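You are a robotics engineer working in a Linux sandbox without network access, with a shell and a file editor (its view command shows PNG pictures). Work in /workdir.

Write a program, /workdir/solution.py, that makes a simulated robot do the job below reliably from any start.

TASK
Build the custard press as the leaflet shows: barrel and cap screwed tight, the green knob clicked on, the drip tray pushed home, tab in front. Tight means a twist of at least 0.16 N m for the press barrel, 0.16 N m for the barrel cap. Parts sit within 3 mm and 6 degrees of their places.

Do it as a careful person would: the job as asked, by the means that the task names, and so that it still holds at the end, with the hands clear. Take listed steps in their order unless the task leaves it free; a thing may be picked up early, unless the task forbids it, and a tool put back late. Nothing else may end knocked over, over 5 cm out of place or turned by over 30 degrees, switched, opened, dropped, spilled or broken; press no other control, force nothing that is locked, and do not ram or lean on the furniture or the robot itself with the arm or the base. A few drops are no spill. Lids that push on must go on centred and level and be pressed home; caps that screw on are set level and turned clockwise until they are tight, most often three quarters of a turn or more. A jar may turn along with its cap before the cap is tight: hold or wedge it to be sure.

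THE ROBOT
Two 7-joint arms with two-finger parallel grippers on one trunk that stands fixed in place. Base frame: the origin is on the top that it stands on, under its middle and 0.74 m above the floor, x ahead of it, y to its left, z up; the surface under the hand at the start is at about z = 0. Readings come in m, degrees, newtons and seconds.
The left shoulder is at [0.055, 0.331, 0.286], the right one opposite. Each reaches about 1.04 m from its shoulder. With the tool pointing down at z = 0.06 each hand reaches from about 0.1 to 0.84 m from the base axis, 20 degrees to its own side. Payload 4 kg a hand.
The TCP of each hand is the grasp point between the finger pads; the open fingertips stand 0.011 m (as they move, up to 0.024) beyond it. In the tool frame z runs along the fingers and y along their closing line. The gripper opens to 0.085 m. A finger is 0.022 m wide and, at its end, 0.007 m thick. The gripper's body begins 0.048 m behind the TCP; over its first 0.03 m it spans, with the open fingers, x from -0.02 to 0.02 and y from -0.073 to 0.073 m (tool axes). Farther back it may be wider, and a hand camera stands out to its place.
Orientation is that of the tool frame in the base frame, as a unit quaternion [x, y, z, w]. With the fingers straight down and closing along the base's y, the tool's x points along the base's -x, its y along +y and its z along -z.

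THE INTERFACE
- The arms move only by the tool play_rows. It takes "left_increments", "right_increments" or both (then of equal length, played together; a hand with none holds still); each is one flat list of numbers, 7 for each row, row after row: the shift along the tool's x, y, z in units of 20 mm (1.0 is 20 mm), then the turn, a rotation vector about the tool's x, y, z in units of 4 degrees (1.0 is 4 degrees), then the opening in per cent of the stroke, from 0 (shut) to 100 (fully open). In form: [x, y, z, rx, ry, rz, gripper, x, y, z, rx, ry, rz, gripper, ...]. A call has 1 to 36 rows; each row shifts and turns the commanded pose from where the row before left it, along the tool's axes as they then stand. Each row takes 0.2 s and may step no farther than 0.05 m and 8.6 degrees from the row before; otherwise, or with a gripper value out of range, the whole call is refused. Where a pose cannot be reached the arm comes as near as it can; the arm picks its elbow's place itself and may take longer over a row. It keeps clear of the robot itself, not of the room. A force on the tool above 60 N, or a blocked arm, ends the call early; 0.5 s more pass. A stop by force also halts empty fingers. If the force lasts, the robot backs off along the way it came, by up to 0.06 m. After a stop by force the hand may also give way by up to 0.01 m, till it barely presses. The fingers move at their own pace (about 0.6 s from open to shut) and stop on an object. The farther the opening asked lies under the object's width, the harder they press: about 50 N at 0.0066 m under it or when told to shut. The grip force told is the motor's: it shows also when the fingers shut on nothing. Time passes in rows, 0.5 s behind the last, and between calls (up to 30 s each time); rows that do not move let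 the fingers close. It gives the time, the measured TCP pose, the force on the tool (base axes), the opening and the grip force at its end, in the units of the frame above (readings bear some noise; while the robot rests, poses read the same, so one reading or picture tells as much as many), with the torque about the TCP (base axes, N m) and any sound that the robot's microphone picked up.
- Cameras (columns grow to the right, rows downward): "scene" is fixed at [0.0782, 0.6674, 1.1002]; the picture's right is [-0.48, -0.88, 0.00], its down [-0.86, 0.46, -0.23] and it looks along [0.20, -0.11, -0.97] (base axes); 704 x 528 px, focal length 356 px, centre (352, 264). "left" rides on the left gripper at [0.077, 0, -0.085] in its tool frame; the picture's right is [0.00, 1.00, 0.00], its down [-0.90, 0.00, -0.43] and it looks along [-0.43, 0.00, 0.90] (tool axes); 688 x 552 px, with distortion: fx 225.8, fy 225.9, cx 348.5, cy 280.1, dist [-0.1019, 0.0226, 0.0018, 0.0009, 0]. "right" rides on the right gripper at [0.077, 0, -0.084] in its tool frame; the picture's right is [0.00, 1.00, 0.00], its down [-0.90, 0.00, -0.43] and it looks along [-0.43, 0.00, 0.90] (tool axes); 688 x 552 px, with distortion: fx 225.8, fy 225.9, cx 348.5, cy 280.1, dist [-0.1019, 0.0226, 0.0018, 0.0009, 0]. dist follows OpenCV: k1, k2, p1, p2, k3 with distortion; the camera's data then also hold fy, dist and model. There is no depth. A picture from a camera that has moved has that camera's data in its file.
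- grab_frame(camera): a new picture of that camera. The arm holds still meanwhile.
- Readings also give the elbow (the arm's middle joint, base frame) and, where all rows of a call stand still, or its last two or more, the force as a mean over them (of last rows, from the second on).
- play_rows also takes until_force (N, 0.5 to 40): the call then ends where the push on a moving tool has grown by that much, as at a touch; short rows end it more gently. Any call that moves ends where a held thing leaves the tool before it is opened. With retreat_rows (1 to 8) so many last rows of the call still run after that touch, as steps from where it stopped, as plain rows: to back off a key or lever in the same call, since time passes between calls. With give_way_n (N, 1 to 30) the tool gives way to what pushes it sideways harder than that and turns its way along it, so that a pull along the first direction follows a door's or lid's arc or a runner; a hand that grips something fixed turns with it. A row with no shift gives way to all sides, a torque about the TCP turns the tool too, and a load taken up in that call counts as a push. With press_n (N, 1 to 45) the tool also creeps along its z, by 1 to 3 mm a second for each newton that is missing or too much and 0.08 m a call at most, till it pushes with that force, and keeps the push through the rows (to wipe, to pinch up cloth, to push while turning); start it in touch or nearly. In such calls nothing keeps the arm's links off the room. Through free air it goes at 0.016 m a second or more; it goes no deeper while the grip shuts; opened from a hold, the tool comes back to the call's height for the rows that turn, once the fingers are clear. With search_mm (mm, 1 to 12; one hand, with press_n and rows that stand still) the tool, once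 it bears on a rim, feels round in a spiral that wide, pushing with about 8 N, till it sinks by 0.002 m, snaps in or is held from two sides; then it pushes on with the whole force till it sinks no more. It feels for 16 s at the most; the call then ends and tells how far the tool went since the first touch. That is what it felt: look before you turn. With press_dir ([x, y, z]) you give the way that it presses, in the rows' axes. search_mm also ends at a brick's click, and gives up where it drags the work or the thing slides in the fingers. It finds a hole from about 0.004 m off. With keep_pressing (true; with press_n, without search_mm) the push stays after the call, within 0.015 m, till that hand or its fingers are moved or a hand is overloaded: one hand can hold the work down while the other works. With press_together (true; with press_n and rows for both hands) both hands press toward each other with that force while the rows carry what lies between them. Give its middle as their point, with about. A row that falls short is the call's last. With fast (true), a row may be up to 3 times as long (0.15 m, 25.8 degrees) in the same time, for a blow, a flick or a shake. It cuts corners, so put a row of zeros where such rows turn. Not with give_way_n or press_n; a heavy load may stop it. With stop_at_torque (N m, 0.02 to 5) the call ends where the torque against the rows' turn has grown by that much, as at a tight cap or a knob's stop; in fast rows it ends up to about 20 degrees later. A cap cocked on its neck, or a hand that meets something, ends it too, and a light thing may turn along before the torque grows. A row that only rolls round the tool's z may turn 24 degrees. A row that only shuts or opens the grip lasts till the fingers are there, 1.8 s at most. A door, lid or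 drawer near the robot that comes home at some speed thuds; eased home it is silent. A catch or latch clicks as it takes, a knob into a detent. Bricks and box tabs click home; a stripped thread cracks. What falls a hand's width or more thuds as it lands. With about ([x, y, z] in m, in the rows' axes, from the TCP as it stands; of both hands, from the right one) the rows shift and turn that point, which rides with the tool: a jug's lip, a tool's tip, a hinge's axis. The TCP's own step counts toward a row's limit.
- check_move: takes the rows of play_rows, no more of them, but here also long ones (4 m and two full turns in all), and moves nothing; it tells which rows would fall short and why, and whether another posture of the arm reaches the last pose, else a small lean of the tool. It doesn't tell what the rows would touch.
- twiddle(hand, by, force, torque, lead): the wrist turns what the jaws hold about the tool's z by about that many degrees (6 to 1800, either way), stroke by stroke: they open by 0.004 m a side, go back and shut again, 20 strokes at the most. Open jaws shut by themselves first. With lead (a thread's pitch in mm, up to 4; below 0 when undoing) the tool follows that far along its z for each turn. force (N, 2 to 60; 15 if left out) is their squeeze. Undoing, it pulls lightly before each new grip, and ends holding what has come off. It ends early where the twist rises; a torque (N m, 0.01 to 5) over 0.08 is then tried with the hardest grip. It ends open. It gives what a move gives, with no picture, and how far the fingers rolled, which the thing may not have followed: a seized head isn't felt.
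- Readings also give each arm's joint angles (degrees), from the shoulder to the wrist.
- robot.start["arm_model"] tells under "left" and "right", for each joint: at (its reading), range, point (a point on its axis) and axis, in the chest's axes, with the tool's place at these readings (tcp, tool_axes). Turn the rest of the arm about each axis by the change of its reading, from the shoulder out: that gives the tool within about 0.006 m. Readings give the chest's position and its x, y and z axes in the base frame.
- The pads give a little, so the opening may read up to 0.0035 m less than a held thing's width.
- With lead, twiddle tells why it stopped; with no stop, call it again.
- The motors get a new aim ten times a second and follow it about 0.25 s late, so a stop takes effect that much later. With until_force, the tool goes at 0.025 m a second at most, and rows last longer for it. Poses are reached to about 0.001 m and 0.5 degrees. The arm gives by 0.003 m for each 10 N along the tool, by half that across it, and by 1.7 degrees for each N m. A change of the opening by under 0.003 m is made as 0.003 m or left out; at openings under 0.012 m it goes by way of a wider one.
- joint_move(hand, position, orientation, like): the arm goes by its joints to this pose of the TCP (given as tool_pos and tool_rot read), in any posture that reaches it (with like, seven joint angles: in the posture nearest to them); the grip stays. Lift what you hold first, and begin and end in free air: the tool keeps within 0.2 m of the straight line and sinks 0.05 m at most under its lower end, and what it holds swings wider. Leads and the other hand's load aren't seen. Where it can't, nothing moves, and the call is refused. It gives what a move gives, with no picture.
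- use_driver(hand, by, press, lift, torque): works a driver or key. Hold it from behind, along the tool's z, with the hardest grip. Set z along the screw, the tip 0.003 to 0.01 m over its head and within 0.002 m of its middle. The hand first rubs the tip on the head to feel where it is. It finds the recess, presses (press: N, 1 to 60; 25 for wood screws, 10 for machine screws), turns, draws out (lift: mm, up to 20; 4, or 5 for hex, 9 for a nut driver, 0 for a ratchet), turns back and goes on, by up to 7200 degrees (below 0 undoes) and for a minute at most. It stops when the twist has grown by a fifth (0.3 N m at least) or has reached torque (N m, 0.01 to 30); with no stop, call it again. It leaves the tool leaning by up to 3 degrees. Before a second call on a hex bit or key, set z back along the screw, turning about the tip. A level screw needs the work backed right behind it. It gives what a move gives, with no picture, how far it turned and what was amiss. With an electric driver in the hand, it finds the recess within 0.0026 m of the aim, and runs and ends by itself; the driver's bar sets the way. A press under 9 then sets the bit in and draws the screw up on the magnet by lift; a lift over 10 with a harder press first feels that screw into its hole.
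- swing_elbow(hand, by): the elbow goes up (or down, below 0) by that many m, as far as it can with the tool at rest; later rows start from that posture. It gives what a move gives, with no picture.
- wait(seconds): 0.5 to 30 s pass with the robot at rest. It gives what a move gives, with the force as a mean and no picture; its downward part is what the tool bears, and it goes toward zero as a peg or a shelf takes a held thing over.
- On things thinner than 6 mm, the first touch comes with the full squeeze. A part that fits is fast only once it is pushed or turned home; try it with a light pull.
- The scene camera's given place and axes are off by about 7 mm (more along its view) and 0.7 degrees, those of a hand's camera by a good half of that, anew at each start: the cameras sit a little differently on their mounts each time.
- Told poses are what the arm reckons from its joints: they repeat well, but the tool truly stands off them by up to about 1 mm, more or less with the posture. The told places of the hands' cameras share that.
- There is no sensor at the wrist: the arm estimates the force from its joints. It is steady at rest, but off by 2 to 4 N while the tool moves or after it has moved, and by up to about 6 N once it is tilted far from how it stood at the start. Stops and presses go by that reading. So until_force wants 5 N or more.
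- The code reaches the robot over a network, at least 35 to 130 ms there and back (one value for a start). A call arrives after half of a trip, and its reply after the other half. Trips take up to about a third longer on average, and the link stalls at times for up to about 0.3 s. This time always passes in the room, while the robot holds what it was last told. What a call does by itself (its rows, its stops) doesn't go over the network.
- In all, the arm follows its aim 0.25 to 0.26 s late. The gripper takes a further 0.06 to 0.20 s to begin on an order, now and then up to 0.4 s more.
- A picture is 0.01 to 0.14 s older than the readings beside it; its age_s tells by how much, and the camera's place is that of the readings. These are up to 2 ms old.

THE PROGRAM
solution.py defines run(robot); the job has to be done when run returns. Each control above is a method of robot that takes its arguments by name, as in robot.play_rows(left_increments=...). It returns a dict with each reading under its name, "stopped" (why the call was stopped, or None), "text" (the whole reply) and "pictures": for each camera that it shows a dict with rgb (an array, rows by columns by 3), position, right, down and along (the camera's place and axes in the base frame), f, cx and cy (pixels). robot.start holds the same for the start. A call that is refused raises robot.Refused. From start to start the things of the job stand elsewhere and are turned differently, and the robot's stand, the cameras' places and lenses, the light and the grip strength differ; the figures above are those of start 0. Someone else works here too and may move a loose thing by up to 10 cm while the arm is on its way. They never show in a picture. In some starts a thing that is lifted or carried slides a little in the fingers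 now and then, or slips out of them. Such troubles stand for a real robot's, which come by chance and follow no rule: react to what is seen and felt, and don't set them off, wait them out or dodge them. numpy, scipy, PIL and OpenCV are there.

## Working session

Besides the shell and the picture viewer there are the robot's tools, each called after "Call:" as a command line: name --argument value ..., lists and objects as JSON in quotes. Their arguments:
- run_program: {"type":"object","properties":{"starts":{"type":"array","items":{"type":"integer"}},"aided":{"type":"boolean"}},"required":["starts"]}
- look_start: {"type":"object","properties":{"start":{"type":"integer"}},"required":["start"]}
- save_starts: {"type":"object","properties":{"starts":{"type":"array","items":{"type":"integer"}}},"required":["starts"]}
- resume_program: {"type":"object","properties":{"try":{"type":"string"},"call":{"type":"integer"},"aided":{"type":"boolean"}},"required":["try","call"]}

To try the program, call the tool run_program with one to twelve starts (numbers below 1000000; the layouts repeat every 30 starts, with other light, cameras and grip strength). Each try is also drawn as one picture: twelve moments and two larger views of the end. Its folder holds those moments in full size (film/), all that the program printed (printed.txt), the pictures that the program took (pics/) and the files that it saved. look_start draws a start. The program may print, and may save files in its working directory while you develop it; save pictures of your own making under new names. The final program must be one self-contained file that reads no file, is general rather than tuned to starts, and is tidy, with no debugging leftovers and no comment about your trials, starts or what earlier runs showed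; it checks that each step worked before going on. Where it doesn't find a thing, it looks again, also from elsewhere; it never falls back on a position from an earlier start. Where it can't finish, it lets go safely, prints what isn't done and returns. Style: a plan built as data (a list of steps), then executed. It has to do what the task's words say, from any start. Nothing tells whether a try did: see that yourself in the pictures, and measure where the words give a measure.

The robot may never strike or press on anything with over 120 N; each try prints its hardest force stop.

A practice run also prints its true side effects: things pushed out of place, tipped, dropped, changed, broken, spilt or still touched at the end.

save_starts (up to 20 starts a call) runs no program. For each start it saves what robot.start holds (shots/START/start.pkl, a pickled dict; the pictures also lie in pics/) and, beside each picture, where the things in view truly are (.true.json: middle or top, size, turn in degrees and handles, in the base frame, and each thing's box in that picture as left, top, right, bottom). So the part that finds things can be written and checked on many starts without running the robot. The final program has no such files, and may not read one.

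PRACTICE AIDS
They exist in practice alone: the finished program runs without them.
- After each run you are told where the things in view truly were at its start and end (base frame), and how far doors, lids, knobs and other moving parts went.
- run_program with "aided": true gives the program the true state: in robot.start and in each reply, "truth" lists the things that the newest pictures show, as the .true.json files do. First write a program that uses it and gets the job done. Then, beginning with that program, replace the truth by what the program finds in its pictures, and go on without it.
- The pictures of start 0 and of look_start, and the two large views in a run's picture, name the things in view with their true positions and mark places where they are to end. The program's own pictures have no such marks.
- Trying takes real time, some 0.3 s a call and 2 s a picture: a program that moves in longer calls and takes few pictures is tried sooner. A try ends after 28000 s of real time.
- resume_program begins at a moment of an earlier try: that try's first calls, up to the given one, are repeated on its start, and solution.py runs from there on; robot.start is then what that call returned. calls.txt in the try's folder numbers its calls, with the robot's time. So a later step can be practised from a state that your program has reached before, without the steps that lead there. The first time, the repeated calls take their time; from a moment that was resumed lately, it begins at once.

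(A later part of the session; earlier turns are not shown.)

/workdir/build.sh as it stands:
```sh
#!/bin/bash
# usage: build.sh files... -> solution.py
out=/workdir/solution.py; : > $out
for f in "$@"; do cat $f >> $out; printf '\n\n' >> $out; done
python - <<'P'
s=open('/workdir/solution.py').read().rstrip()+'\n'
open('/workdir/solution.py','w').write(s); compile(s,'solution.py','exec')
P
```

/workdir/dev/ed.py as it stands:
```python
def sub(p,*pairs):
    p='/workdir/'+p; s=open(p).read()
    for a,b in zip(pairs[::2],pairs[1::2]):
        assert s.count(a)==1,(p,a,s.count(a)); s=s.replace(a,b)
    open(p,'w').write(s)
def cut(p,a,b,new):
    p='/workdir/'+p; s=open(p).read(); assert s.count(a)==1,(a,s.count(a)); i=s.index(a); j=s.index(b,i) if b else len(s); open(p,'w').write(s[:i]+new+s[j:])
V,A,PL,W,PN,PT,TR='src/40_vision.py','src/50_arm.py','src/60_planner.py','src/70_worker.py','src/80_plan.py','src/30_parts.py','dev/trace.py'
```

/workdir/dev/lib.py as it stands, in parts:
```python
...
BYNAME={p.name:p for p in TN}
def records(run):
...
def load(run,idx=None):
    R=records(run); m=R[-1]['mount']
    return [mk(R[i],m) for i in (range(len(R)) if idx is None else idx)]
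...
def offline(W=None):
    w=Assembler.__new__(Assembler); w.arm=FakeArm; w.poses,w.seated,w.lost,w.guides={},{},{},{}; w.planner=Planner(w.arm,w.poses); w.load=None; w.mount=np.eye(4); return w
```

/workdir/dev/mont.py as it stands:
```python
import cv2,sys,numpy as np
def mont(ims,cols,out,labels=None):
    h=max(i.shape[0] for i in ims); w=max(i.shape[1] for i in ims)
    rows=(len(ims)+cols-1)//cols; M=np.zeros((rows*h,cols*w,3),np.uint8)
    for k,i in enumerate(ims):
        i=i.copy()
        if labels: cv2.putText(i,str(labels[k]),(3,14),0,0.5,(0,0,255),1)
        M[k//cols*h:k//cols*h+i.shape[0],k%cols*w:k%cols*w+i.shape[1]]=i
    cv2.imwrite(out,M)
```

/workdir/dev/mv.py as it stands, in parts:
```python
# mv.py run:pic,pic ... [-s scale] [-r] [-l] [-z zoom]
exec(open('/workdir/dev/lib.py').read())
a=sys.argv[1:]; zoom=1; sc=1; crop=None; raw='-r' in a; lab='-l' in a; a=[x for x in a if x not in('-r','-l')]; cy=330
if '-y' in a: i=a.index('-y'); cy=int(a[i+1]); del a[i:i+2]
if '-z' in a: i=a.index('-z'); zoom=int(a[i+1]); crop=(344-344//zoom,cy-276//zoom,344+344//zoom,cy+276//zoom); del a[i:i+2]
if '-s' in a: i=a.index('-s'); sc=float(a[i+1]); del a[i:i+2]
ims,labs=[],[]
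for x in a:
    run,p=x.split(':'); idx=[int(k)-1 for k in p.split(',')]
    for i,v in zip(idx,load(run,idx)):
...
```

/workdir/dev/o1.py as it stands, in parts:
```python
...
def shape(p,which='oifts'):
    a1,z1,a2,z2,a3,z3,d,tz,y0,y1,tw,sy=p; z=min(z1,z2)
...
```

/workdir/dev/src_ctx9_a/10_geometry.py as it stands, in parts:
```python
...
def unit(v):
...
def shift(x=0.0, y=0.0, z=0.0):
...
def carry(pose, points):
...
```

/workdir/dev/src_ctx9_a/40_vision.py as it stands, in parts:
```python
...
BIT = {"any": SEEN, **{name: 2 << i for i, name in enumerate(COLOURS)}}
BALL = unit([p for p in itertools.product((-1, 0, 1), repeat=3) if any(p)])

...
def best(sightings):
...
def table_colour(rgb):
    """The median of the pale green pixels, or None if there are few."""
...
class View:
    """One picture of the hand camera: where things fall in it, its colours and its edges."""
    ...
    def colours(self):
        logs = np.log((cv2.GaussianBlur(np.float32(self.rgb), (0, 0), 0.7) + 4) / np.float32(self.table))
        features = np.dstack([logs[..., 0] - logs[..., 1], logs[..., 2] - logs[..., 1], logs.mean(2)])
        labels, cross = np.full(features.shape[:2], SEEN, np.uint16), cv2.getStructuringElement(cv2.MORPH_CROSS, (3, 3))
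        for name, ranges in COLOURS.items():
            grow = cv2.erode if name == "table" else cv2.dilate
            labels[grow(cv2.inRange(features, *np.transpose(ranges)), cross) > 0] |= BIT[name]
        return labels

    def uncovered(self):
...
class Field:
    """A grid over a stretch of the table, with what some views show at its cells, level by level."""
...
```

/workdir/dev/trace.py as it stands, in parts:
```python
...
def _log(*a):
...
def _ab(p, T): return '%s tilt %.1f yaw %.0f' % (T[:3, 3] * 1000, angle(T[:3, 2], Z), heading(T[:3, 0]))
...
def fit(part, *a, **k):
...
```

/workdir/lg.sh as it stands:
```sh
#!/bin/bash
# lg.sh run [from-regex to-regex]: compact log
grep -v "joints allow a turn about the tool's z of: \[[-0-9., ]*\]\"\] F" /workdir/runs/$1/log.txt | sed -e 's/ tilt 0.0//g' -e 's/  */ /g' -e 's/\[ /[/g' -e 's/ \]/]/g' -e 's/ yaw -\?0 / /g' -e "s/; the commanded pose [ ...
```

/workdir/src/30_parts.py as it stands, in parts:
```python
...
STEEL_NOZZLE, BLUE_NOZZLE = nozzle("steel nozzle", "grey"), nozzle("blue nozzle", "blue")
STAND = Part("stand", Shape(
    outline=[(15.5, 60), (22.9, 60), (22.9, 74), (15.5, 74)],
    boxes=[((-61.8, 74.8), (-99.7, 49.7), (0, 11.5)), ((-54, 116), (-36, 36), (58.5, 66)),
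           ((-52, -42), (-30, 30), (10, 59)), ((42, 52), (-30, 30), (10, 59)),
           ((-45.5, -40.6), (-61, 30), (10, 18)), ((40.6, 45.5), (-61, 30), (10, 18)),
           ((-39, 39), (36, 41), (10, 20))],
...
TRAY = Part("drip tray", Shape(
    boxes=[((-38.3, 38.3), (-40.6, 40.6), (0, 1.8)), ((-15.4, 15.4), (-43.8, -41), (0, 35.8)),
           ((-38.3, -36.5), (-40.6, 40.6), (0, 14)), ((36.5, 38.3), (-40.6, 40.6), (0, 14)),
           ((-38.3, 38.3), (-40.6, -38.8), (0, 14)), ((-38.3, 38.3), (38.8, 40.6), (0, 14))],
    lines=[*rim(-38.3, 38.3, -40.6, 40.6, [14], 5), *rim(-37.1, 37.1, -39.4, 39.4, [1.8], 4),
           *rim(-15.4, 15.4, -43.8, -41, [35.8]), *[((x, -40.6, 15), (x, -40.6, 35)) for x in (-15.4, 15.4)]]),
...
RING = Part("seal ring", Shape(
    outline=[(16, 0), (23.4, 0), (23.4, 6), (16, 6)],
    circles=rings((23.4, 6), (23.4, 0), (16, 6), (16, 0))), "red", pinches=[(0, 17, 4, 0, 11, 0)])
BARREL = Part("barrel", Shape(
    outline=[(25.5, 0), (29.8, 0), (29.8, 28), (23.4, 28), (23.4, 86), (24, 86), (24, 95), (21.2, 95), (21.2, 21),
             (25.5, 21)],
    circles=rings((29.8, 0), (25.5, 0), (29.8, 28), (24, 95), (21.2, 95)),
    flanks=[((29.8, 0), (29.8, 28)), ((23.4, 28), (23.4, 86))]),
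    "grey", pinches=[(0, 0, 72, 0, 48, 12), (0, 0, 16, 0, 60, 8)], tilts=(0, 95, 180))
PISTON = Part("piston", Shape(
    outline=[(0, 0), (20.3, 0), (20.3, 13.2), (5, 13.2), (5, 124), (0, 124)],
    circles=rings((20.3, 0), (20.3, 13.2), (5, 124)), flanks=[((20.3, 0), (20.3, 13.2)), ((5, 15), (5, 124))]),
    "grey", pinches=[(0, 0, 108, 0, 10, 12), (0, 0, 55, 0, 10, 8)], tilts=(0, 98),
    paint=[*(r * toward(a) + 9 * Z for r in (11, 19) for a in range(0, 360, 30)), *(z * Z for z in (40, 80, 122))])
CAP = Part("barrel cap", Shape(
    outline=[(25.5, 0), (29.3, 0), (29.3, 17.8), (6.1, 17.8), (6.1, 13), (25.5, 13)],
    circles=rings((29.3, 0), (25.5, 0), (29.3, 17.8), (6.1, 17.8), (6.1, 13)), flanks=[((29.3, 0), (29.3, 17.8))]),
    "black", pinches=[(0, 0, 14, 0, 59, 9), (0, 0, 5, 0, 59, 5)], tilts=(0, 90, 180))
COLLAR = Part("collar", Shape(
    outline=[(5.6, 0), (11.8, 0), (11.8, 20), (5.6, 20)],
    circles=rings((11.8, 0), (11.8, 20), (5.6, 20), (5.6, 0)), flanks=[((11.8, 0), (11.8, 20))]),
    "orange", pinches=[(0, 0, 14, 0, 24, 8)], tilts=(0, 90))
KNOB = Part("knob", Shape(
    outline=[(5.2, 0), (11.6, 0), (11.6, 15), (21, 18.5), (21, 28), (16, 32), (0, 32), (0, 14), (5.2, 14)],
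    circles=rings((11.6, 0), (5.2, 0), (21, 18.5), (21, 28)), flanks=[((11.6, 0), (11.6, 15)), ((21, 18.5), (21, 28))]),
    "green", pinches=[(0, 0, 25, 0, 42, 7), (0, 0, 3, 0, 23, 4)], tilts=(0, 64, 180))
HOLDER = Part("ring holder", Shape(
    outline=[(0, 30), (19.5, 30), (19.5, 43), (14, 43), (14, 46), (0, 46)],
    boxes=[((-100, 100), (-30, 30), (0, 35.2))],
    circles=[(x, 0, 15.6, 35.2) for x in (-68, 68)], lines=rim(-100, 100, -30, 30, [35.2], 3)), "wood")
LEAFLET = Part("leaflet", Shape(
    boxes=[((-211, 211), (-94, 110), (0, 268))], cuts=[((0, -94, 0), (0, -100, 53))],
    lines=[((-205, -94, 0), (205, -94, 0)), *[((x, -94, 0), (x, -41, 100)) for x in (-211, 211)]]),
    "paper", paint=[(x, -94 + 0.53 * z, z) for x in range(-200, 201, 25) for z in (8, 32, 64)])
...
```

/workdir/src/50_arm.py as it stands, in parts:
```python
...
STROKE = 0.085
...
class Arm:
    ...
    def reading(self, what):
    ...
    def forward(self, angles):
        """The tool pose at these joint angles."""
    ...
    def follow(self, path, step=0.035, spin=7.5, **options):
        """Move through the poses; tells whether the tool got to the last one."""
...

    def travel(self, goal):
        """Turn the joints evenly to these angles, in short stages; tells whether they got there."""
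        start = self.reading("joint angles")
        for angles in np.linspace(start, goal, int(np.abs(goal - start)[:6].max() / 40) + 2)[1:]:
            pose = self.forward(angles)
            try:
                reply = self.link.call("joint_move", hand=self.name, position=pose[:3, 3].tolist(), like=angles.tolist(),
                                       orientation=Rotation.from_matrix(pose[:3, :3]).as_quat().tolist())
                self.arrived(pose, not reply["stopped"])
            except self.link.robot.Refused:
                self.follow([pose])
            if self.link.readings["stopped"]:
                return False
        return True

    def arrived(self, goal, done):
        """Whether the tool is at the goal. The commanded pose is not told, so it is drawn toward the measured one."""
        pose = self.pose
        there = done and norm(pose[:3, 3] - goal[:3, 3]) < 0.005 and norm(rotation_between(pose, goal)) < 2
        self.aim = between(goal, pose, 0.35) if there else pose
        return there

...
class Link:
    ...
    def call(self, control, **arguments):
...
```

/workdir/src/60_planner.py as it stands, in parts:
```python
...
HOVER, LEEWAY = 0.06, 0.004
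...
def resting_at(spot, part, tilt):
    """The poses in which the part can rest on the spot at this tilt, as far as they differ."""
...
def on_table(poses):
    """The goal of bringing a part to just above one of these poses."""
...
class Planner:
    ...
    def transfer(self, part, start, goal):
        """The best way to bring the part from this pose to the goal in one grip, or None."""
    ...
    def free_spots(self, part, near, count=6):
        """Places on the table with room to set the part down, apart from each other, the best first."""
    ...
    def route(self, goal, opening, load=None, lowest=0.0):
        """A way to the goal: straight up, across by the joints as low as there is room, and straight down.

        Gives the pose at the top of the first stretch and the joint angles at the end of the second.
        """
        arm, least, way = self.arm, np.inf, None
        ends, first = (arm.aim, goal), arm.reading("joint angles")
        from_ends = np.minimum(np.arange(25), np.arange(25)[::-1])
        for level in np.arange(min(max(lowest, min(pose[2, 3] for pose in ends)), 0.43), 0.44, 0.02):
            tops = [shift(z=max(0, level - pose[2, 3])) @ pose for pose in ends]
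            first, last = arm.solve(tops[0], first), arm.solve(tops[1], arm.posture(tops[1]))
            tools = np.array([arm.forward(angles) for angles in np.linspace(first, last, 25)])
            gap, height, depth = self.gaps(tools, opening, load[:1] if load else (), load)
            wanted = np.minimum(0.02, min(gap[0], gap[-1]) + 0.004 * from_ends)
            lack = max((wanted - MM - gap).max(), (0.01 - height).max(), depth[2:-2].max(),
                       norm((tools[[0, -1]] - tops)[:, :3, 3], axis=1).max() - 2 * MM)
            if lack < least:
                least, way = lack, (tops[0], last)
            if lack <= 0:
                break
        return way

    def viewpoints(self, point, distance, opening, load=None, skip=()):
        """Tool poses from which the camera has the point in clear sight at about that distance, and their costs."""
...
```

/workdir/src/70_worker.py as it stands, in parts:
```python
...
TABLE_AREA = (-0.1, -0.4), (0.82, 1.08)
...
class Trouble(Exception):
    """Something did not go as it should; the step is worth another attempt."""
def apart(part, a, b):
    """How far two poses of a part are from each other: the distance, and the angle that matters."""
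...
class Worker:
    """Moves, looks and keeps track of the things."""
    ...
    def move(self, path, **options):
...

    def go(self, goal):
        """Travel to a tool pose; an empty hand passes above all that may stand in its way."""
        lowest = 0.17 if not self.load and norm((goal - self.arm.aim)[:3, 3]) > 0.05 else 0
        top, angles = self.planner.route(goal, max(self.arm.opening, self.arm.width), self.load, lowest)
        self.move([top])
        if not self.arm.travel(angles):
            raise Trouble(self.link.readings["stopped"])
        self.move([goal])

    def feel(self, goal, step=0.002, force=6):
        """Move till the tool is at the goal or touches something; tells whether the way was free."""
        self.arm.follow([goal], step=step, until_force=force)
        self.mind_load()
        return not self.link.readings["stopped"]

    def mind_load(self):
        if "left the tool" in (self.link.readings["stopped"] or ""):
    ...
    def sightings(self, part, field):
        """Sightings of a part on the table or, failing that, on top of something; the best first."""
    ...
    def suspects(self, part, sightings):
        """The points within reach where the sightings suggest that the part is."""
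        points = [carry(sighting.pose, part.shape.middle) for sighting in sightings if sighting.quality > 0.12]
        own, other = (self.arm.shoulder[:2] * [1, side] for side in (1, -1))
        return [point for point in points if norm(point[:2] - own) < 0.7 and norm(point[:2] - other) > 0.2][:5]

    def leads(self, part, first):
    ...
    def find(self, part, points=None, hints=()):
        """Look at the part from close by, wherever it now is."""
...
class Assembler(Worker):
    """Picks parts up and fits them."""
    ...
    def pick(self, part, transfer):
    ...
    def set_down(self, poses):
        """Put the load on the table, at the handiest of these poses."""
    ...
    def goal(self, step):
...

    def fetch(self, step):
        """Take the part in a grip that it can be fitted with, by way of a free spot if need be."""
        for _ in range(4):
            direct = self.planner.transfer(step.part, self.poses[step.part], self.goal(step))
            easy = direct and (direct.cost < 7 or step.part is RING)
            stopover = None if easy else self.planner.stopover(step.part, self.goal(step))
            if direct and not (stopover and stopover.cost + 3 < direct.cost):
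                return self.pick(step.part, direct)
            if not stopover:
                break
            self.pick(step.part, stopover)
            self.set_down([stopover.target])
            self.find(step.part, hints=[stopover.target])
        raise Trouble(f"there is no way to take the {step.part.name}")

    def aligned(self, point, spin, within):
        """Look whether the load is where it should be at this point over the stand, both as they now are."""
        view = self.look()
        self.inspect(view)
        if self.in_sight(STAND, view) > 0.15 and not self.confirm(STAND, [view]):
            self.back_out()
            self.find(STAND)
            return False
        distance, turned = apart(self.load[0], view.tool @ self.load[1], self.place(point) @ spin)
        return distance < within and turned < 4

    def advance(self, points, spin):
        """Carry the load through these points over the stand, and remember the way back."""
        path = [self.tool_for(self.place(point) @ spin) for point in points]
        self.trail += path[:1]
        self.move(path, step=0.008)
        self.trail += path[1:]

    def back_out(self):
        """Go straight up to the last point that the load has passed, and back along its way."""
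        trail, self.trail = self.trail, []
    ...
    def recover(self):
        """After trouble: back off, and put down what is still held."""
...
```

View /workdir/v/a.png

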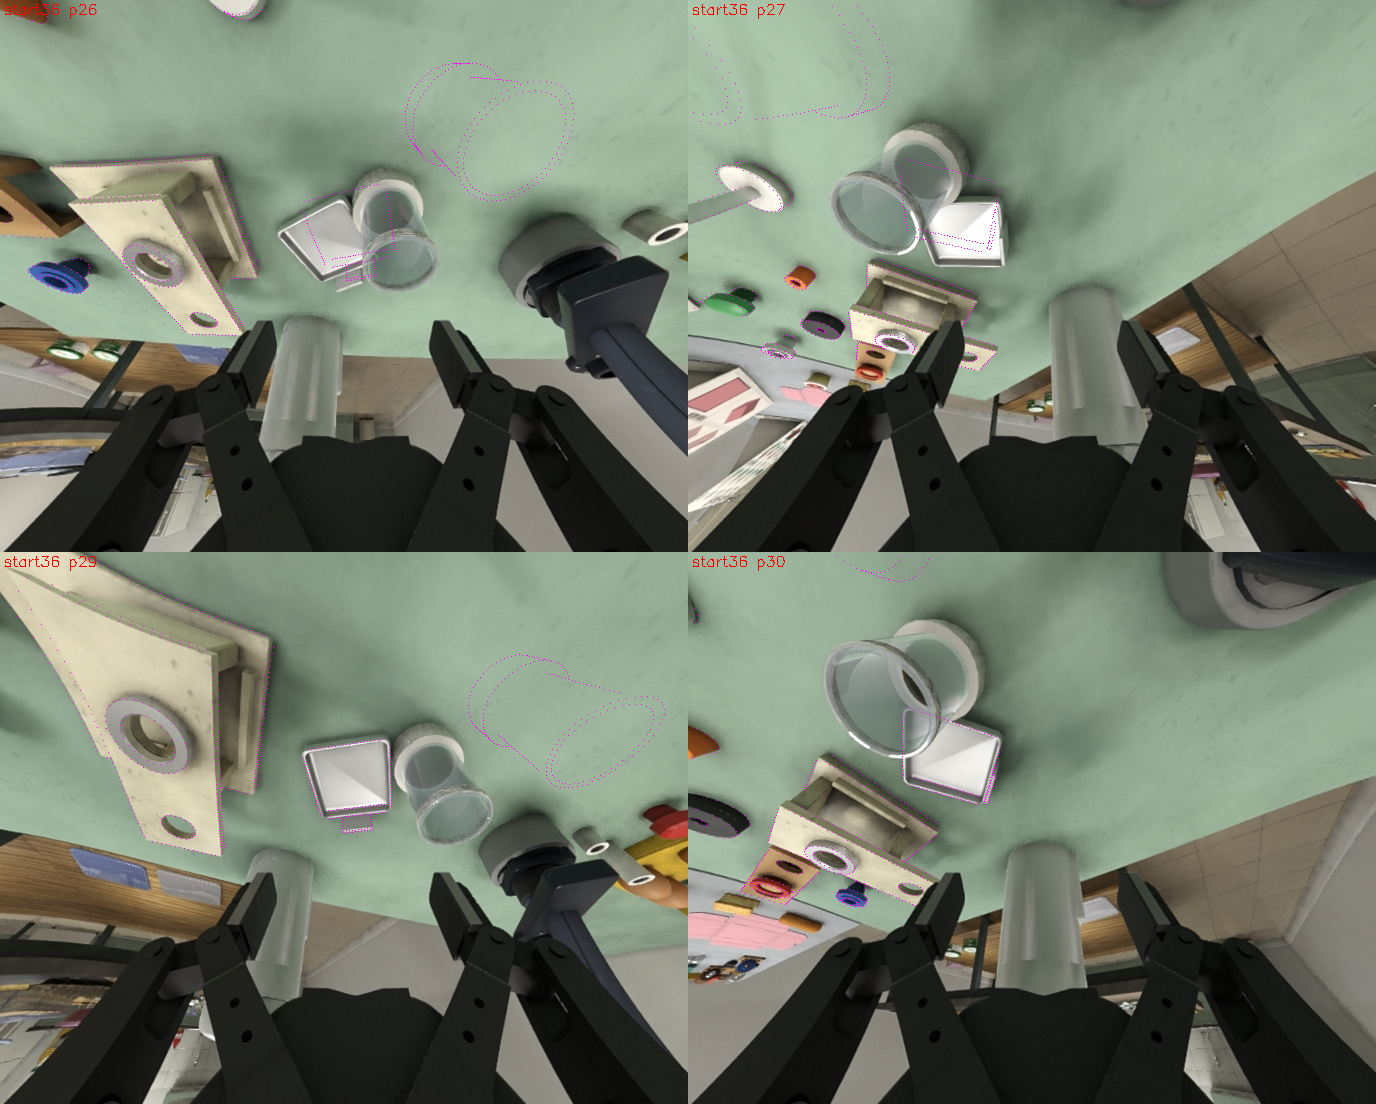

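```bash
cd /workdir && ./lg.sh 035_start45 | sed -n '/p26 /,/p30 /p' | cut -c1-250 | head -30; ./lg.sh 035_start45 | grep -A6 "left the tool" | grep -v '!!' | cut -c1-170 | head -40; ./lg.sh 035_start37 | grep -B3 -A6 "REFUSED" | cut -c1-200
```

```text
[127 p26 244s] sightings barrel -> 0.51 [183.5 126.9 0.] | 0.14 [183.4 127.7 95.] tilt 180.0 yaw -180
[127 p26 244s] locate barrel -> True [183.5 126.9 0.] yaw -0
[127 p26 244s] MESS barrel (np.float64(15.396436809659303), 0.035, '[367.1 554.2 111.6] tilt 145.0 yaw -175')
[127 p26 244s] pick barrel
[132 p27 262s] confirm barrel -> False q 0.30 moved [0. 0.]
[132 p27 262s] !! grasp the barrel is no longer where it was
[132 p27 262s] !! pick the barrel is no longer where it was
[132 p27 262s] MESS trouble the barrel is no longer where it was
[132 p27 262s] recover 
[134 p27 266s] assemble drip tray
[134 p27 266s] find drip tray
[135 p27 268s] . play_rows {} ['left hand out of reach, approached as far as the arm can: row 1 (row 1: joint 6 at its end (1 is at the shoulder); short by 0.003 m and 1.0 degrees)'] F [0.2 -0.5 -1.3]
[136 p27 269s] . play_rows {} ['left hand out of reach, approached as far as the arm can: row 2 (row 2: joint 6 at its end (1 is at the shoulder); short by 0.004 m and 1.0 degrees)'] F [-0.6 1. -2.2]
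[136 p27 269s] !! find the arm fell short
[136 p27 269s] !! assemble the arm fell short
[136 p27 269s] recover 
[138 p27 271s] . play_rows {} ['left hand out of reach, approached as far as the arm can: row 2 (row 2: joint 6 at its end (1 is at the shoulder); short by 0.005 m and 1.0 degrees)'] F [0.8 3. -1.7]
[138 p27 271s] assemble drip tray
[138 p27 271s] find drip tray
[139 p27 272s] . play_rows {} ['left hand out of reach, approached as far as the arm can: row 1 (row 1: joint 6 at its end (1 is at the shoulder); short by 0.012 m and 1.0 degrees)'] F [1.1 3. -1.1]
[140 p27 273s] !! find the arm fell short
[140 p27 273s] !! assemble the arm fell short
[140 p27 273s] recover 
[142 p27 275s] . play_rows {} ['left hand out of reach, approached as far as the arm can: row 2 (row 2: joint 6 at its end (1 is at the shoulder); short by 0.005 m and 1.0 degrees)'] F [0.9 2.6 -2.1]
[142 p27 275s] assemble drip tray
[142 p27 275s] find drip tray
[151 p29 288s] confirm barrel -> True q 0.48 moved [0. 0.]
[151 p29 288s] sightings drip tray -> 0.77 [249.2 57.2 0.] yaw -142 | 0.03 [162.6 -66.9 0.] yaw 22
[151 p29 288s] locate drip tray -> True [249.2 57.2 0.] yaw -142
[151 p29 288s] pick drip tray
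[221 p44 399s] . joint_move {} ['stopped: the held thing left the tool'] F [0.2 0.4 1.5]
[221 p44 399s] recover 
[223 p44 402s] assemble steel nozzle
[223 p44 402s] find steel nozzle
[231 p46 412s] sightings steel nozzle -> 0.50 [479.5 291. 6.8] tilt 58.0 yaw -36 | 0.29 [283.4 245.9 6.8] tilt 58.0 yaw 115
[231 p46 412s] locate steel nozzle -> True [479.5 291. 6.8] tilt 58.0 yaw -36
[231 p46 412s] pick steel nozzle
--
[596 p120 1185s] . joint_move {} ['heard: thud', 'stopped: the held thing left the tool'] F [1.2 2.7 2.7]
[596 p120 1185s] recover 
[598 p120 1188s] assemble collar
[598 p120 1188s] find collar
[606 p122 1198s] sightings collar -> 0.66 [326.2 98.3 0.] | 0.22 [326.4 88. 11.8] tilt 90.0 yaw 92
[606 p122 1198s] locate collar -> True [326.2 98.3 0.] yaw 0
[606 p122 1198s] pick collar
--
[666 p136 1290s] . joint_move {} ['heard: thud', 'stopped: the held thing left the tool'] F [1.1 1. 1.1]
[666 p136 1290s] recover 
[668 p136 1293s] assemble knob
[668 p136 1293s] find knob
[676 p138 1301s] sightings knob -> 0.66 [445.2 193. 13.] | 0.29 [429.3 178.9 23.8] tilt 64.0 yaw 42
[676 p138 1301s] locate knob -> True [445.2 193. 13.] yaw -0
[676 p138 1301s] pick knob
[540 p112 1050s] grasp collar -> cost 6.6 lean 35/55 w 23.2 held [-11. 0.1 25.7]
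[542 p113 1052s] inspect -> q 0.55 0.55 took [-0. -0. -0.] p-0.0 at [276.4 20.1 39.6] tilt 90.0 ERR [-1.7 -0.7 0.5] tilt 90
[542 p113 1052s] set_down 
[544 p113 1053s] !! REFUSED joint_move it found no way there; nothing moved [72.3 54.9 2.9 91.6 37.8 78.1 -153.7]
[547 p114 1060s] inspect -> q 0.64 0.47 took [0. -0. 0.] p-0.0 at [274.6 -2.4 63.9] tilt 0.3 ERR [-0.6 0.5 1.2] tilt 1
[550 p114 1068s] . play_rows {'until_force': 6} ["stopped in row 8: FORCE's line, as far along as the tool got"] F [0.2 -0.4 2.1]
[552 p114 1071s] find collar
[561 p116 1082s] sightings collar -> 0.71 [366.9 72. 0.] | 0.20 [360.7 78. 11.8] tilt 90.0 yaw -31
[561 p116 1082s] locate collar -> True [366.9 71.9 -0.7] yaw 0
[561 p116 1082s] pick collar
```

```bash
cd /workdir && n=$(grep -m1 "out of reach" runs/035_start45/log.txt | sed 's/^\[\([0-9]*\).*/\1/'); awk -v n=$n '$1>=n-6 && $1<=n+12' runs/035_start45/joints.txt | cut -c1-140; n=$(grep -m1 "REFUSED" runs/035_start37/log.txt | sed 's/^\[\([0-9]*\).*/\1/'); echo; awk -v n=$n '$1>=n-4 && $1<=n+6' runs/035_start37/joints.txt | cut -c1-140
```

```text
129 joint_move [ 69  30  -4 105   3  77 -20] [146.9  79.8 168. ] w 64.1 F [-1.   0.4  0.1] 
130 joint_move [ 65  56  -1  77   5 111   3] [205.2  67.6 170.1] w 64.1 F [-1.4  2.4 -0.9] 
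131 play_rows [ 65  64  -1  77   5 105   2] [205.   68.4 100.8] w 64.1 F [-0.7  1.   1.5] 
133 play_rows [ 65  63  -1  77   5 104   2] [204.9  68.4 101.2] w 77.3 F [-0.7  1.   1.5] 
134 play_rows [ 65  66  -1  62   5 116   3] [223.2  17.5 126.4] w 77.3 F [ 0.6  3.  -1. ] 
135 play_rows [ 68  64   5  62   2 117   7] [223.9  16.3 145. ] w 85.2 F [ 0.2 -0.5 -1.3] 
136 play_rows [ 68  64   5  62   2 118   7] [224.2  15.7 149.5] w 85.2 F [-0.6  1.  -2.2] 
137 play_rows [ 68  64   5  62   2 118   7] [224.2  15.7 149.3] w 85.2 F [-0.7  1.1 -2.2] 
138 play_rows [ 68  63   5  62   2 117   7] [225.8  11.2 153. ] w 85.2 F [ 0.8  3.  -1.7] 
139 play_rows [ 68  62   5  62   2 118   7] [225.8  10.5 158.2] w 85.2 F [ 1.1  3.  -1.1] 
140 play_rows [ 68  61   5  62   3 117   7] [226.8   8.9 168.8] w 85.2 F [ 0.5 -0.3 -1.1] 
141 play_rows [ 68  61   5  62   3 117   7] [226.8   8.9 168.8] w 85.2 F [ 0.5 -0.3 -1.1] 
142 play_rows [ 68  60   5  62   3 118   7] [227.6   6.3 170.9] w 85.2 F [ 0.9  2.6 -2.1] 
143 play_rows [ 68  60   5  62   3 118   7] [227.6   6.4 170.8] w 85.2 F [ 0.9  2.5 -2. ] 
144 joint_move [61 36  2 92  2 82  6] [239.9  42.9 163.9] w 85.2 F [ 1.4 -0.5 -1.4] 
145 joint_move [ 56  11   2 123  -1  46   6] [236.8  78.6 170.1] w 85.2 F [0.6 0.  0. ] 
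146 play_rows [ 56  14   2 125  -1  41   6] [236.5  79.1 146.6] w 85.2 F [0.6 1.4 1.9] 

541 play_rows [61 50  1 93 29 64 33] [380.1  49.5  54.3] w 23.2 F [0.  0.  0.3] 
543 play_rows [61 50  1 93 30 64 33] [380.1  49.5  54.2] w 23.2 F [0.1 0.  0.1] 
545 play_rows [ 102   69   57   93   -4   66 -113] [359.4  60.5  87.7] w 23.2 F [-0.7  0.6  0.3] 
546 play_rows [ 102   69   57   93   -4   66 -113] [359.2  60.6  87.6] w 23.2 F [-0.8  0.5  0.2] 
548 play_rows [ 102   69   58   93   -5   67 -114] [358.7  59.5  87.7] w 23.2 F [-0.1 -0.3  0.3] 
549 play_rows [ 101   75   54   91   -8   63 -116] [359.   59.4  28.4] w 23.2 F [ 0.2 -0.3  0.1] 
550 play_rows [ 100   76   54   91   -8   63 -116] [359.4  59.6  23.4] w 23.2 F [ 0.2 -0.4  2.1] 
```

```bash
cd /workdir && cat > /tmp/e.py <<'E'
exec(open('/workdir/dev/ed.py').read())
cut(A,'    def travel(','    def arrived(','''    def travel(self, goal):
        """Turn the joints evenly to these angles, in short stages; tells whether they got there."""
        start = self.reading("joint angles")
        for angles in np.linspace(start, goal, int(np.abs(goal - start)[:6].max() / 40) + 2)[1:]:
            pose = self.forward(angles)
            stopped = self.link.call("joint_move", hand=self.name, position=pose[:3, 3].tolist(), like=angles.tolist(),
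                                     orientation=Rotation.from_matrix(pose[:3, :3]).as_quat().tolist())["stopped"]
            self.arrived(pose, not stopped)
            if stopped:
                return False
        return True

''')
sub(PL,'Gives the pose at the top of the first stretch and the joint angles at the end of the second.','Gives the pose at the top of the first stretch and the joint angles at both ends of the second.',
 'least, way = lack, (tops[0], last)','least, way = lack, (tops[0], first, last)')
cut(W,'    def go(','    def feel(','''    def go(self, goal):
        """Travel to a tool pose; an empty hand passes above all that may stand in its way.

        Where the robot refuses a way for its joints, a higher one is tried, and in the end a straight one.
        """
        far = not self.load and norm((goal - self.arm.aim)[:3, 3]) > 0.05
        for lowest in (0.17 * far, 0.22, 0.32):
            top, first, last = self.planner.route(goal, max(self.arm.opening, self.arm.width), self.load, lowest)
            stages = [last] if self.arm.follow([top]) else [first, last]
            with contextlib.suppress(self.link.robot.Refused):
                if self.link.readings["stopped"] or not all(map(self.arm.travel, stages)):
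                    raise Trouble(self.link.readings["stopped"])
                return self.move([goal])
        self.move([self.arm.forward(last), goal])

''')
sub(W,'''        return [point for point in points if norm(point[:2] - own) < 0.7 and norm(point[:2] - other) > 0.2][:5]
''','''        points = [point for point in points if norm(point[:2] - own) < 0.7 and norm(point[:2] - other) > 0.2][:5]
        return [point for point in points if len(self.planner.viewpoints(point, 0.22, STROKE)[0])]
''')
cut(W,'    def fetch(','    def aligned(','''    def fetch(self, step):
        """Take the part in a grip that it can be fitted with, by way of a free spot if need be."""
        part = step.part
        for _ in range(5):
            direct = self.planner.transfer(part, self.poses[part], self.goal(step))
            easy = direct and (direct.cost < 7 or part is RING)
            stopover = None if easy else self.planner.stopover(part, self.goal(step))
            if direct and not (stopover and stopover.cost + 3 < direct.cost):
                return self.pick(part, direct)
            if stopover:
                self.relocate(part, stopover)
            elif not self.make_room(part):
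                break
        raise Trouble(f"there is no way to take the {part.name}")

    def relocate(self, part, transfer):
        self.pick(part, transfer)
        self.set_down([transfer.target])
        self.find(part, hints=[transfer.target])

    def make_room(self, part):
        """Put the nearest loose part that can be taken farther away from this one; tells whether there was any."""
        here = carry(self.poses[part], part.shape.middle)
        distances = {other: norm(carry(pose, other.shape.middle) - here) for other, pose in self.poses.items()
                     if other.pinches and other not in (part, RING, *self.seated)}
        for other in sorted((other for other in distances if distances[other] < 0.15), key=distances.get):
            self.find(other)
            spots = [spot for spot in self.planner.free_spots(other, here, 12) if norm(spot - here) > 0.18]
            poses = [pose for spot in spots[:4] for pose in resting_at(spot, other, 0)]
            if poses and (transfer := self.planner.transfer(other, self.poses[other], on_table(poses))):
                self.relocate(other, transfer._replace(target=shift(z=-LEEWAY) @ transfer.target))
                return True
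        return False

''')
E
python /tmp/e.py; cat > dev/x5.py <<'E'
_stock = Worker.take_stock
def _mess(self):
    _stock(self)
    rng = np.random.default_rng(int(abs(self.poses[STAND][0, 3]) * 1e5))
    parts = [KNOB, CAP, STEEL_NOZZLE, BLUE_NOZZLE, BARREL, COLLAR, PISTON]
    for i in rng.choice(7, 2, replace=False, p=[.28, .28, .12, .12, .08, .06, .06]):
        part = parts[i]
        try:
            self.find(part)
            for tilt in (90,) if part in (COLLAR, PISTON) else (86, 150):
                t = None
                for spot in self.planner.free_spots(part, self.poses[part][:3, 3], 5):
                    t = self.planner.transfer(part, self.poses[part], on_table(resting_at(spot, part, tilt)[::2]))
                    if t: break
                _log('MESS', part.name, tilt, t and (round(float(t.cost), 1), _ab(part, t.target)))
                if not t: break
                self.relocate(part, t._replace(target=shift(z=-LEEWAY) @ t.target)); _log('MESSED', part.name, _ab(part, self.poses[part]))
        except Trouble as e:
            _log('MESS trouble', e); self.recover()
Assembler.take_stock = _mess
E
./lg.sh 035_start32 | head -12; grep -n "def free_spots" -A14 src/60_planner.py | head -3
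```

```text
[4 p0 7s] take_stock 
[4 p0 7s] survey 
[48 p10 62s] calibrate -> q 0.42 mount [74.2 -1.7 -88.6] [3.7 2.1 -6.1] stand [334.3 207. 0.] yaw 141
[48 p10 62s] sightings leaflet -> 0.64 [483.6 -67.7 0.] yaw -130
[48 p10 62s] sightings ring holder -> 0.75 [468.9 412.6 0.] yaw 45 | 0.08 [-76.8 -223.6 0.] yaw 59
[67 p14 100s] sightings stand -> 0.29 [335.5 208.6 0.] yaw 142
[67 p14 100s] locate stand -> False 
[67 p14 100s] !! take_stock the stand is not where it was
[67 p14 100s] recover 
[69 p14 106s] take_stock 
[69 p14 106s] survey 
[113 p24 158s] calibrate -> q 0.46 mount [74.7 -1.9 -88.1] [3.4 2.6 -6.4] stand [334.3 207.4 0.] yaw 142
140:    def free_spots(self, part, near, count=6):
141-        """Places on the table with room to set the part down, apart from each other, the best first."""
142-        spots = np.array([self.arm.shoulder * [1, 1, 0] + radius * toward(bearing)
```

```bash
cd /workdir && ./lg.sh 035_start32 | sed -n '12,24p'; for f in runs/03[245]_*/log.txt; do echo -n "$(grep calibrate $f | sed 's/.* q \([0-9.]*\).*/\1/' | tr '\n' '/') "; done; echo; python dev/mv.py 035_start32:11,12,13,14
```

```text
[113 p24 158s] calibrate -> q 0.46 mount [74.7 -1.9 -88.1] [3.4 2.6 -6.4] stand [334.3 207.4 0.] yaw 142
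[113 p24 158s] sightings leaflet -> 0.71 [483.2 -67. 0.] yaw -130
[113 p24 158s] sightings ring holder -> 0.74 [468.7 413. 0.] yaw 45 | 0.07 [-76.4 -222.6 0.] yaw 59
[132 p28 197s] sightings stand -> 0.37 [334.8 208. 0.] yaw 141
[132 p28 197s] locate stand -> True [334.8 208. 0.] yaw 141
[132 p28 197s] calibrate -> q 0.48 mount [76.3 -2.8 -87.9] [0.4 2.8 -5.7] stand [335. 207.1 0.] yaw 142
[132 p28 197s] sightings seal ring -> 0.72 [468.7 413.4 43.] | 0.16 [-17.4 -183.9 0.]
[132 p28 197s] sightings blue nozzle -> 0.78 [375.8 584.2 0.] | 0.37 [400.9 599.5 6.8] tilt 58.0 yaw -150
[132 p28 197s] sightings knob -> 0.82 [607.6 365.8 0.] | 0.59 [628.5 368.9 10.8] tilt 64.0 yaw -172
[132 p28 197s] sightings barrel cap -> 0.86 [489.2 288. 0.] | 0.40 [489.7 288. 17.8] tilt 180.0 yaw -180
[132 p28 197s] sightings collar -> 0.70 [385.5 98.7 0.] | 0.29 [374. 98.6 11.8] tilt 90.0 yaw -1
[132 p28 197s] sightings drip tray -> 0.66 [181. 148.7 0.] yaw -31 | 0.12 [76.4 32. 0.] yaw 43
[132 p28 197s] sightings barrel -> 0.61 [269.7 77.8 0.] | 0.24 [268.7 78.6 95.] tilt 180.0 yaw 180
0.78/0.77/ 0.77/0.78/ 0.74/0.74/ 0.78/0.74/ 0.78/0.74/ 0.79/0.77/ 0.75/0.73/ 0.77/0.75/ 0.73/0.72/ 0.75/0.72/ 0.78/0.76/ 0.76/0.73/ 0.73/0.75/ 0.76/0.74/ 0.78/0.74/ 0.79/0.78/ 0.75/0.73/ 0.42/0.46/0.48/ 0.70/0.71/ 0.73/0.72/ 0.76/0.75/ 0.73/0.72/ 0.79/0.77/ 0.79/0.76/ 0.76/0.73/ 0.78/0.76/ 0.79/0.78/ 0.77/0.75/ 
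```

View /workdir/v/a.png

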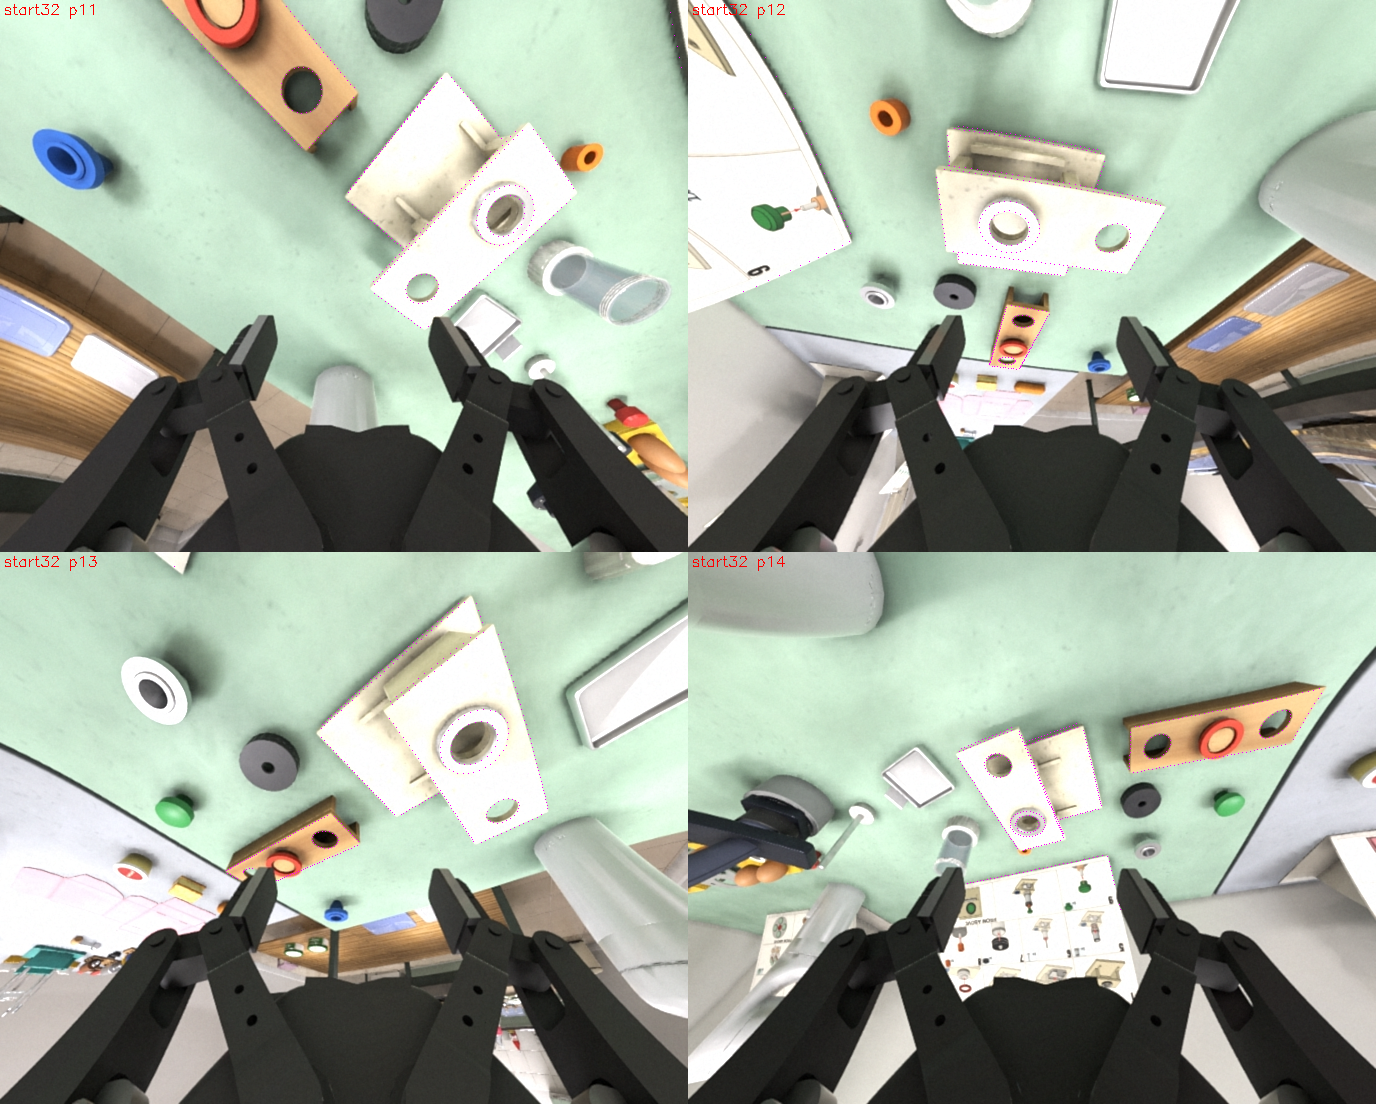

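```bash
cd /workdir && cat > dev/t9.py <<'E'
exec(open('/workdir/dev/lib.py').read())
seen={}
for d in sorted(glob.glob('/workdir/runs/0[23]*/views.pkl')):
    s=int(d.split('start')[1].split('/')[0])
    if s in seen: continue
    try:
        with open(d,'rb') as f: R=[pickle.load(f) for _ in range(6)]
    except Exception: continue
    im=[cv2.imdecode(r['pic']['rgb'],1) for r in R]
    seen[s]=(np.median([r['table'] for r in R],0)-4,np.mean([(i[...,1]>248).mean() for i in im])*100, max(i.max() for i in im))
for s,(t,c,m) in sorted(seen.items(),key=lambda x:x[1][0][1]): print(s,t.astype(int),'%.1f'%c,end=' | ')
r=records('035_start32')[11]; im=cv2.imdecode(r['pic']['rgb'],1); print(); print(im[225,400],im[200,280],im[100,450],im[330,250], im[200,50])
E
python dev/t9.py
```

```text
0 [120 137 116] 0.0 | 88 [121 137 113] 0.0 | 10 [123 138 112] 0.0 | 62 [117 139 121] 0.0 | 64 [122 143 129] 0.0 | 9 [127 145 133] 0.0 | 84 [124 145 127] 0.0 | 45 [133 147 124] 0.1 | 5 [136 148 122] 0.0 | 17 [129 148 128] 0.0 | 39 [117 148 136] 0.0 | 18 [128 149 137] 0.0 | 7 [137 150 127] 0.1 | 73 [145 150 121] 0.1 | 89 [147 153 127] 0.1 | 21 [131 154 136] 0.1 | 8 [134 154 140] 0.1 | 27 [138 154 128] 0.1 | 34 [131 155 138] 0.1 | 85 [133 155 135] 0.1 | 14 [133 156 142] 0.0 | 20 [133 156 134] 0.0 | 30 [138 156 135] 0.1 | 42 [131 156 144] 0.1 | 3 [144 157 129] 0.1 | 38 [135 157 136] 0.2 | 43 [138 158 136] 0.1 | 16 [143 159 130] 0.1 | 36 [139 160 139] 0.2 | 11 [146 160 131] 0.0 | 33 [145 160 132] 0.1 | 40 [142 161 145] 0.1 | 22 [146 162 137] 0.2 | 37 [146 162 138] 0.1 | 19 [144 163 142] 0.1 | 72 [150 168 142] 0.2 | 79 [141 170 150] 0.2 | 83 [156 170 146] 0.1 | 1 [147 171 155] 0.2 | 15 [157 173 147] 0.3 | 6 [155 173 141] 0.1 | 71 [163 173 139] 0.1 | 26 [159 175 148] 0.2 | 66 [160 183 162] 0.6 | 32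 [198 226 202] 10.6 | 
[255 253 251] [255 250 227] [191 219 196] [106 103  89] [255 255 255]
```

```bash
cd /workdir && python - <<'E'
exec(open('/workdir/dev/ed.py').read())
sub(V,'''            labels[grow(cv2.inRange(features, *np.transpose(ranges)), cross) > 0] |= BIT[name]
''','''            labels[grow(cv2.inRange(features, *np.transpose(ranges)), cross) > 0] |= BIT[name]
        labels[(self.rgb[..., 0] > 248) & (self.rgb[..., 2] > 200)] |= GLARE
''','''BALL = unit(''','''GLARE = BIT["cream"] | BIT["paper"] | BIT["grey"]
BALL = unit(''')
E
cat > dev/t10.py <<'E'
exec(open('/workdir/dev/lib.py').read())
run=sys.argv[1]; R=records(run); k=int(sys.argv[2]); rng=np.random.default_rng(0)
for g in map(float,sys.argv[3:]):
    V=[]
    for r in R[k:k+14]:
        im=np.uint8(np.clip(cv2.imdecode(r['pic']['rgb'],1)*g+(g<1)*rng.normal(0,2,(552,688,3)),0,255)); c=table_colour(im)
        V.append(View({**r['pic'],'rgb':im},r['tool'],r['width'],c if c is not None else V[-1].table,R[-1]['mount']))
    w=offline(); P={BYNAME[n]:T for n,T in R[k+16]['poses'].items()}; F=Field(V[:10],*TABLE_AREA); out=[]
    for part in (STAND,LEAFLET,HOLDER,RING,BLUE_NOZZLE,KNOB,CAP,COLLAR,TRAY,BARREL,PISTON,STEEL_NOZZLE):
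        s=best(w.sightings(part,F)); ok=s.quality and apart(part,s.pose,P[part])[0]<0.01
        out.append('%s %.2f%s'%(part.name[:7],s.quality,'' if ok else ' WRONG')); w.poses[part]=P[part]
    print(g,V[3].table,'close %.2f'%fit(STAND,P[STAND],V[10:]).quality,'; '.join(out),flush=True)
E
(python dev/t10.py 035_start32 14 1 1.1 1.2 > /tmp/a.txt 2>&1 & python dev/t10.py 032_start88 0 1 0.7 0.5 > /tmp/b.txt 2>&1; wait); cat /tmp/a.txt /tmp/b.txt
```

```text
1.0 [213. 242. 217.] close 0.70 stand 0.67; leaflet 0.82; ring ho 0.74; seal ri 0.72; blue no 0.78; knob 0.82; barrel  0.86; collar 0.70; drip tr 0.66; barrel 0.61; piston 0.75; steel n 0.74
1.1 [224. 254. 228.] close 0.65 stand 0.66; leaflet 0.82; ring ho 0.65; seal ri 0.69; blue no 0.78; knob 0.81; barrel  0.85; collar 0.65; drip tr 0.65; barrel 0.55; piston 0.71; steel n 0.69
1.2 [212. 244. 216.] close 0.55 stand 0.53; leaflet 0.79; ring ho 0.53; seal ri 0.64; blue no 0.77; knob 0.81; barrel  0.84; collar 0.56; drip tr 0.56; barrel 0.46; piston 0.12 WRONG; steel n 0.46
1.0 [125. 141. 117.] close 0.73 stand 0.83; leaflet 0.76; ring ho 0.74; seal ri 0.70; blue no 0.81; knob 0.71; barrel  0.81; collar 0.73; drip tr 0.65; barrel 0.54; piston 0.80; steel n 0.51
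0.7 [ 89. 100.  83.] close 0.71 stand 0.80; leaflet 0.74; ring ho 0.71; seal ri 0.67; blue no 0.76; knob 0.70; barrel  0.80; collar 0.72; drip tr 0.64; barrel 0.55; piston 0.80; steel n 0.51
0.5 [68. 77. 64.] close 0.69 stand 0.80; leaflet 0.73; ring ho 0.69; seal ri 0.64; blue no 0.68; knob 0.70; barrel  0.80; collar 0.72; drip tr 0.64; barrel 0.56; piston 0.78; steel n 0.22
```

```bash
cd /workdir && ./build.sh src/[1-8]0*.py dev/trace.py dev/x5.py && python -m pyflakes solution.py 2>/dev/null | head
```

```text
(no output)
```

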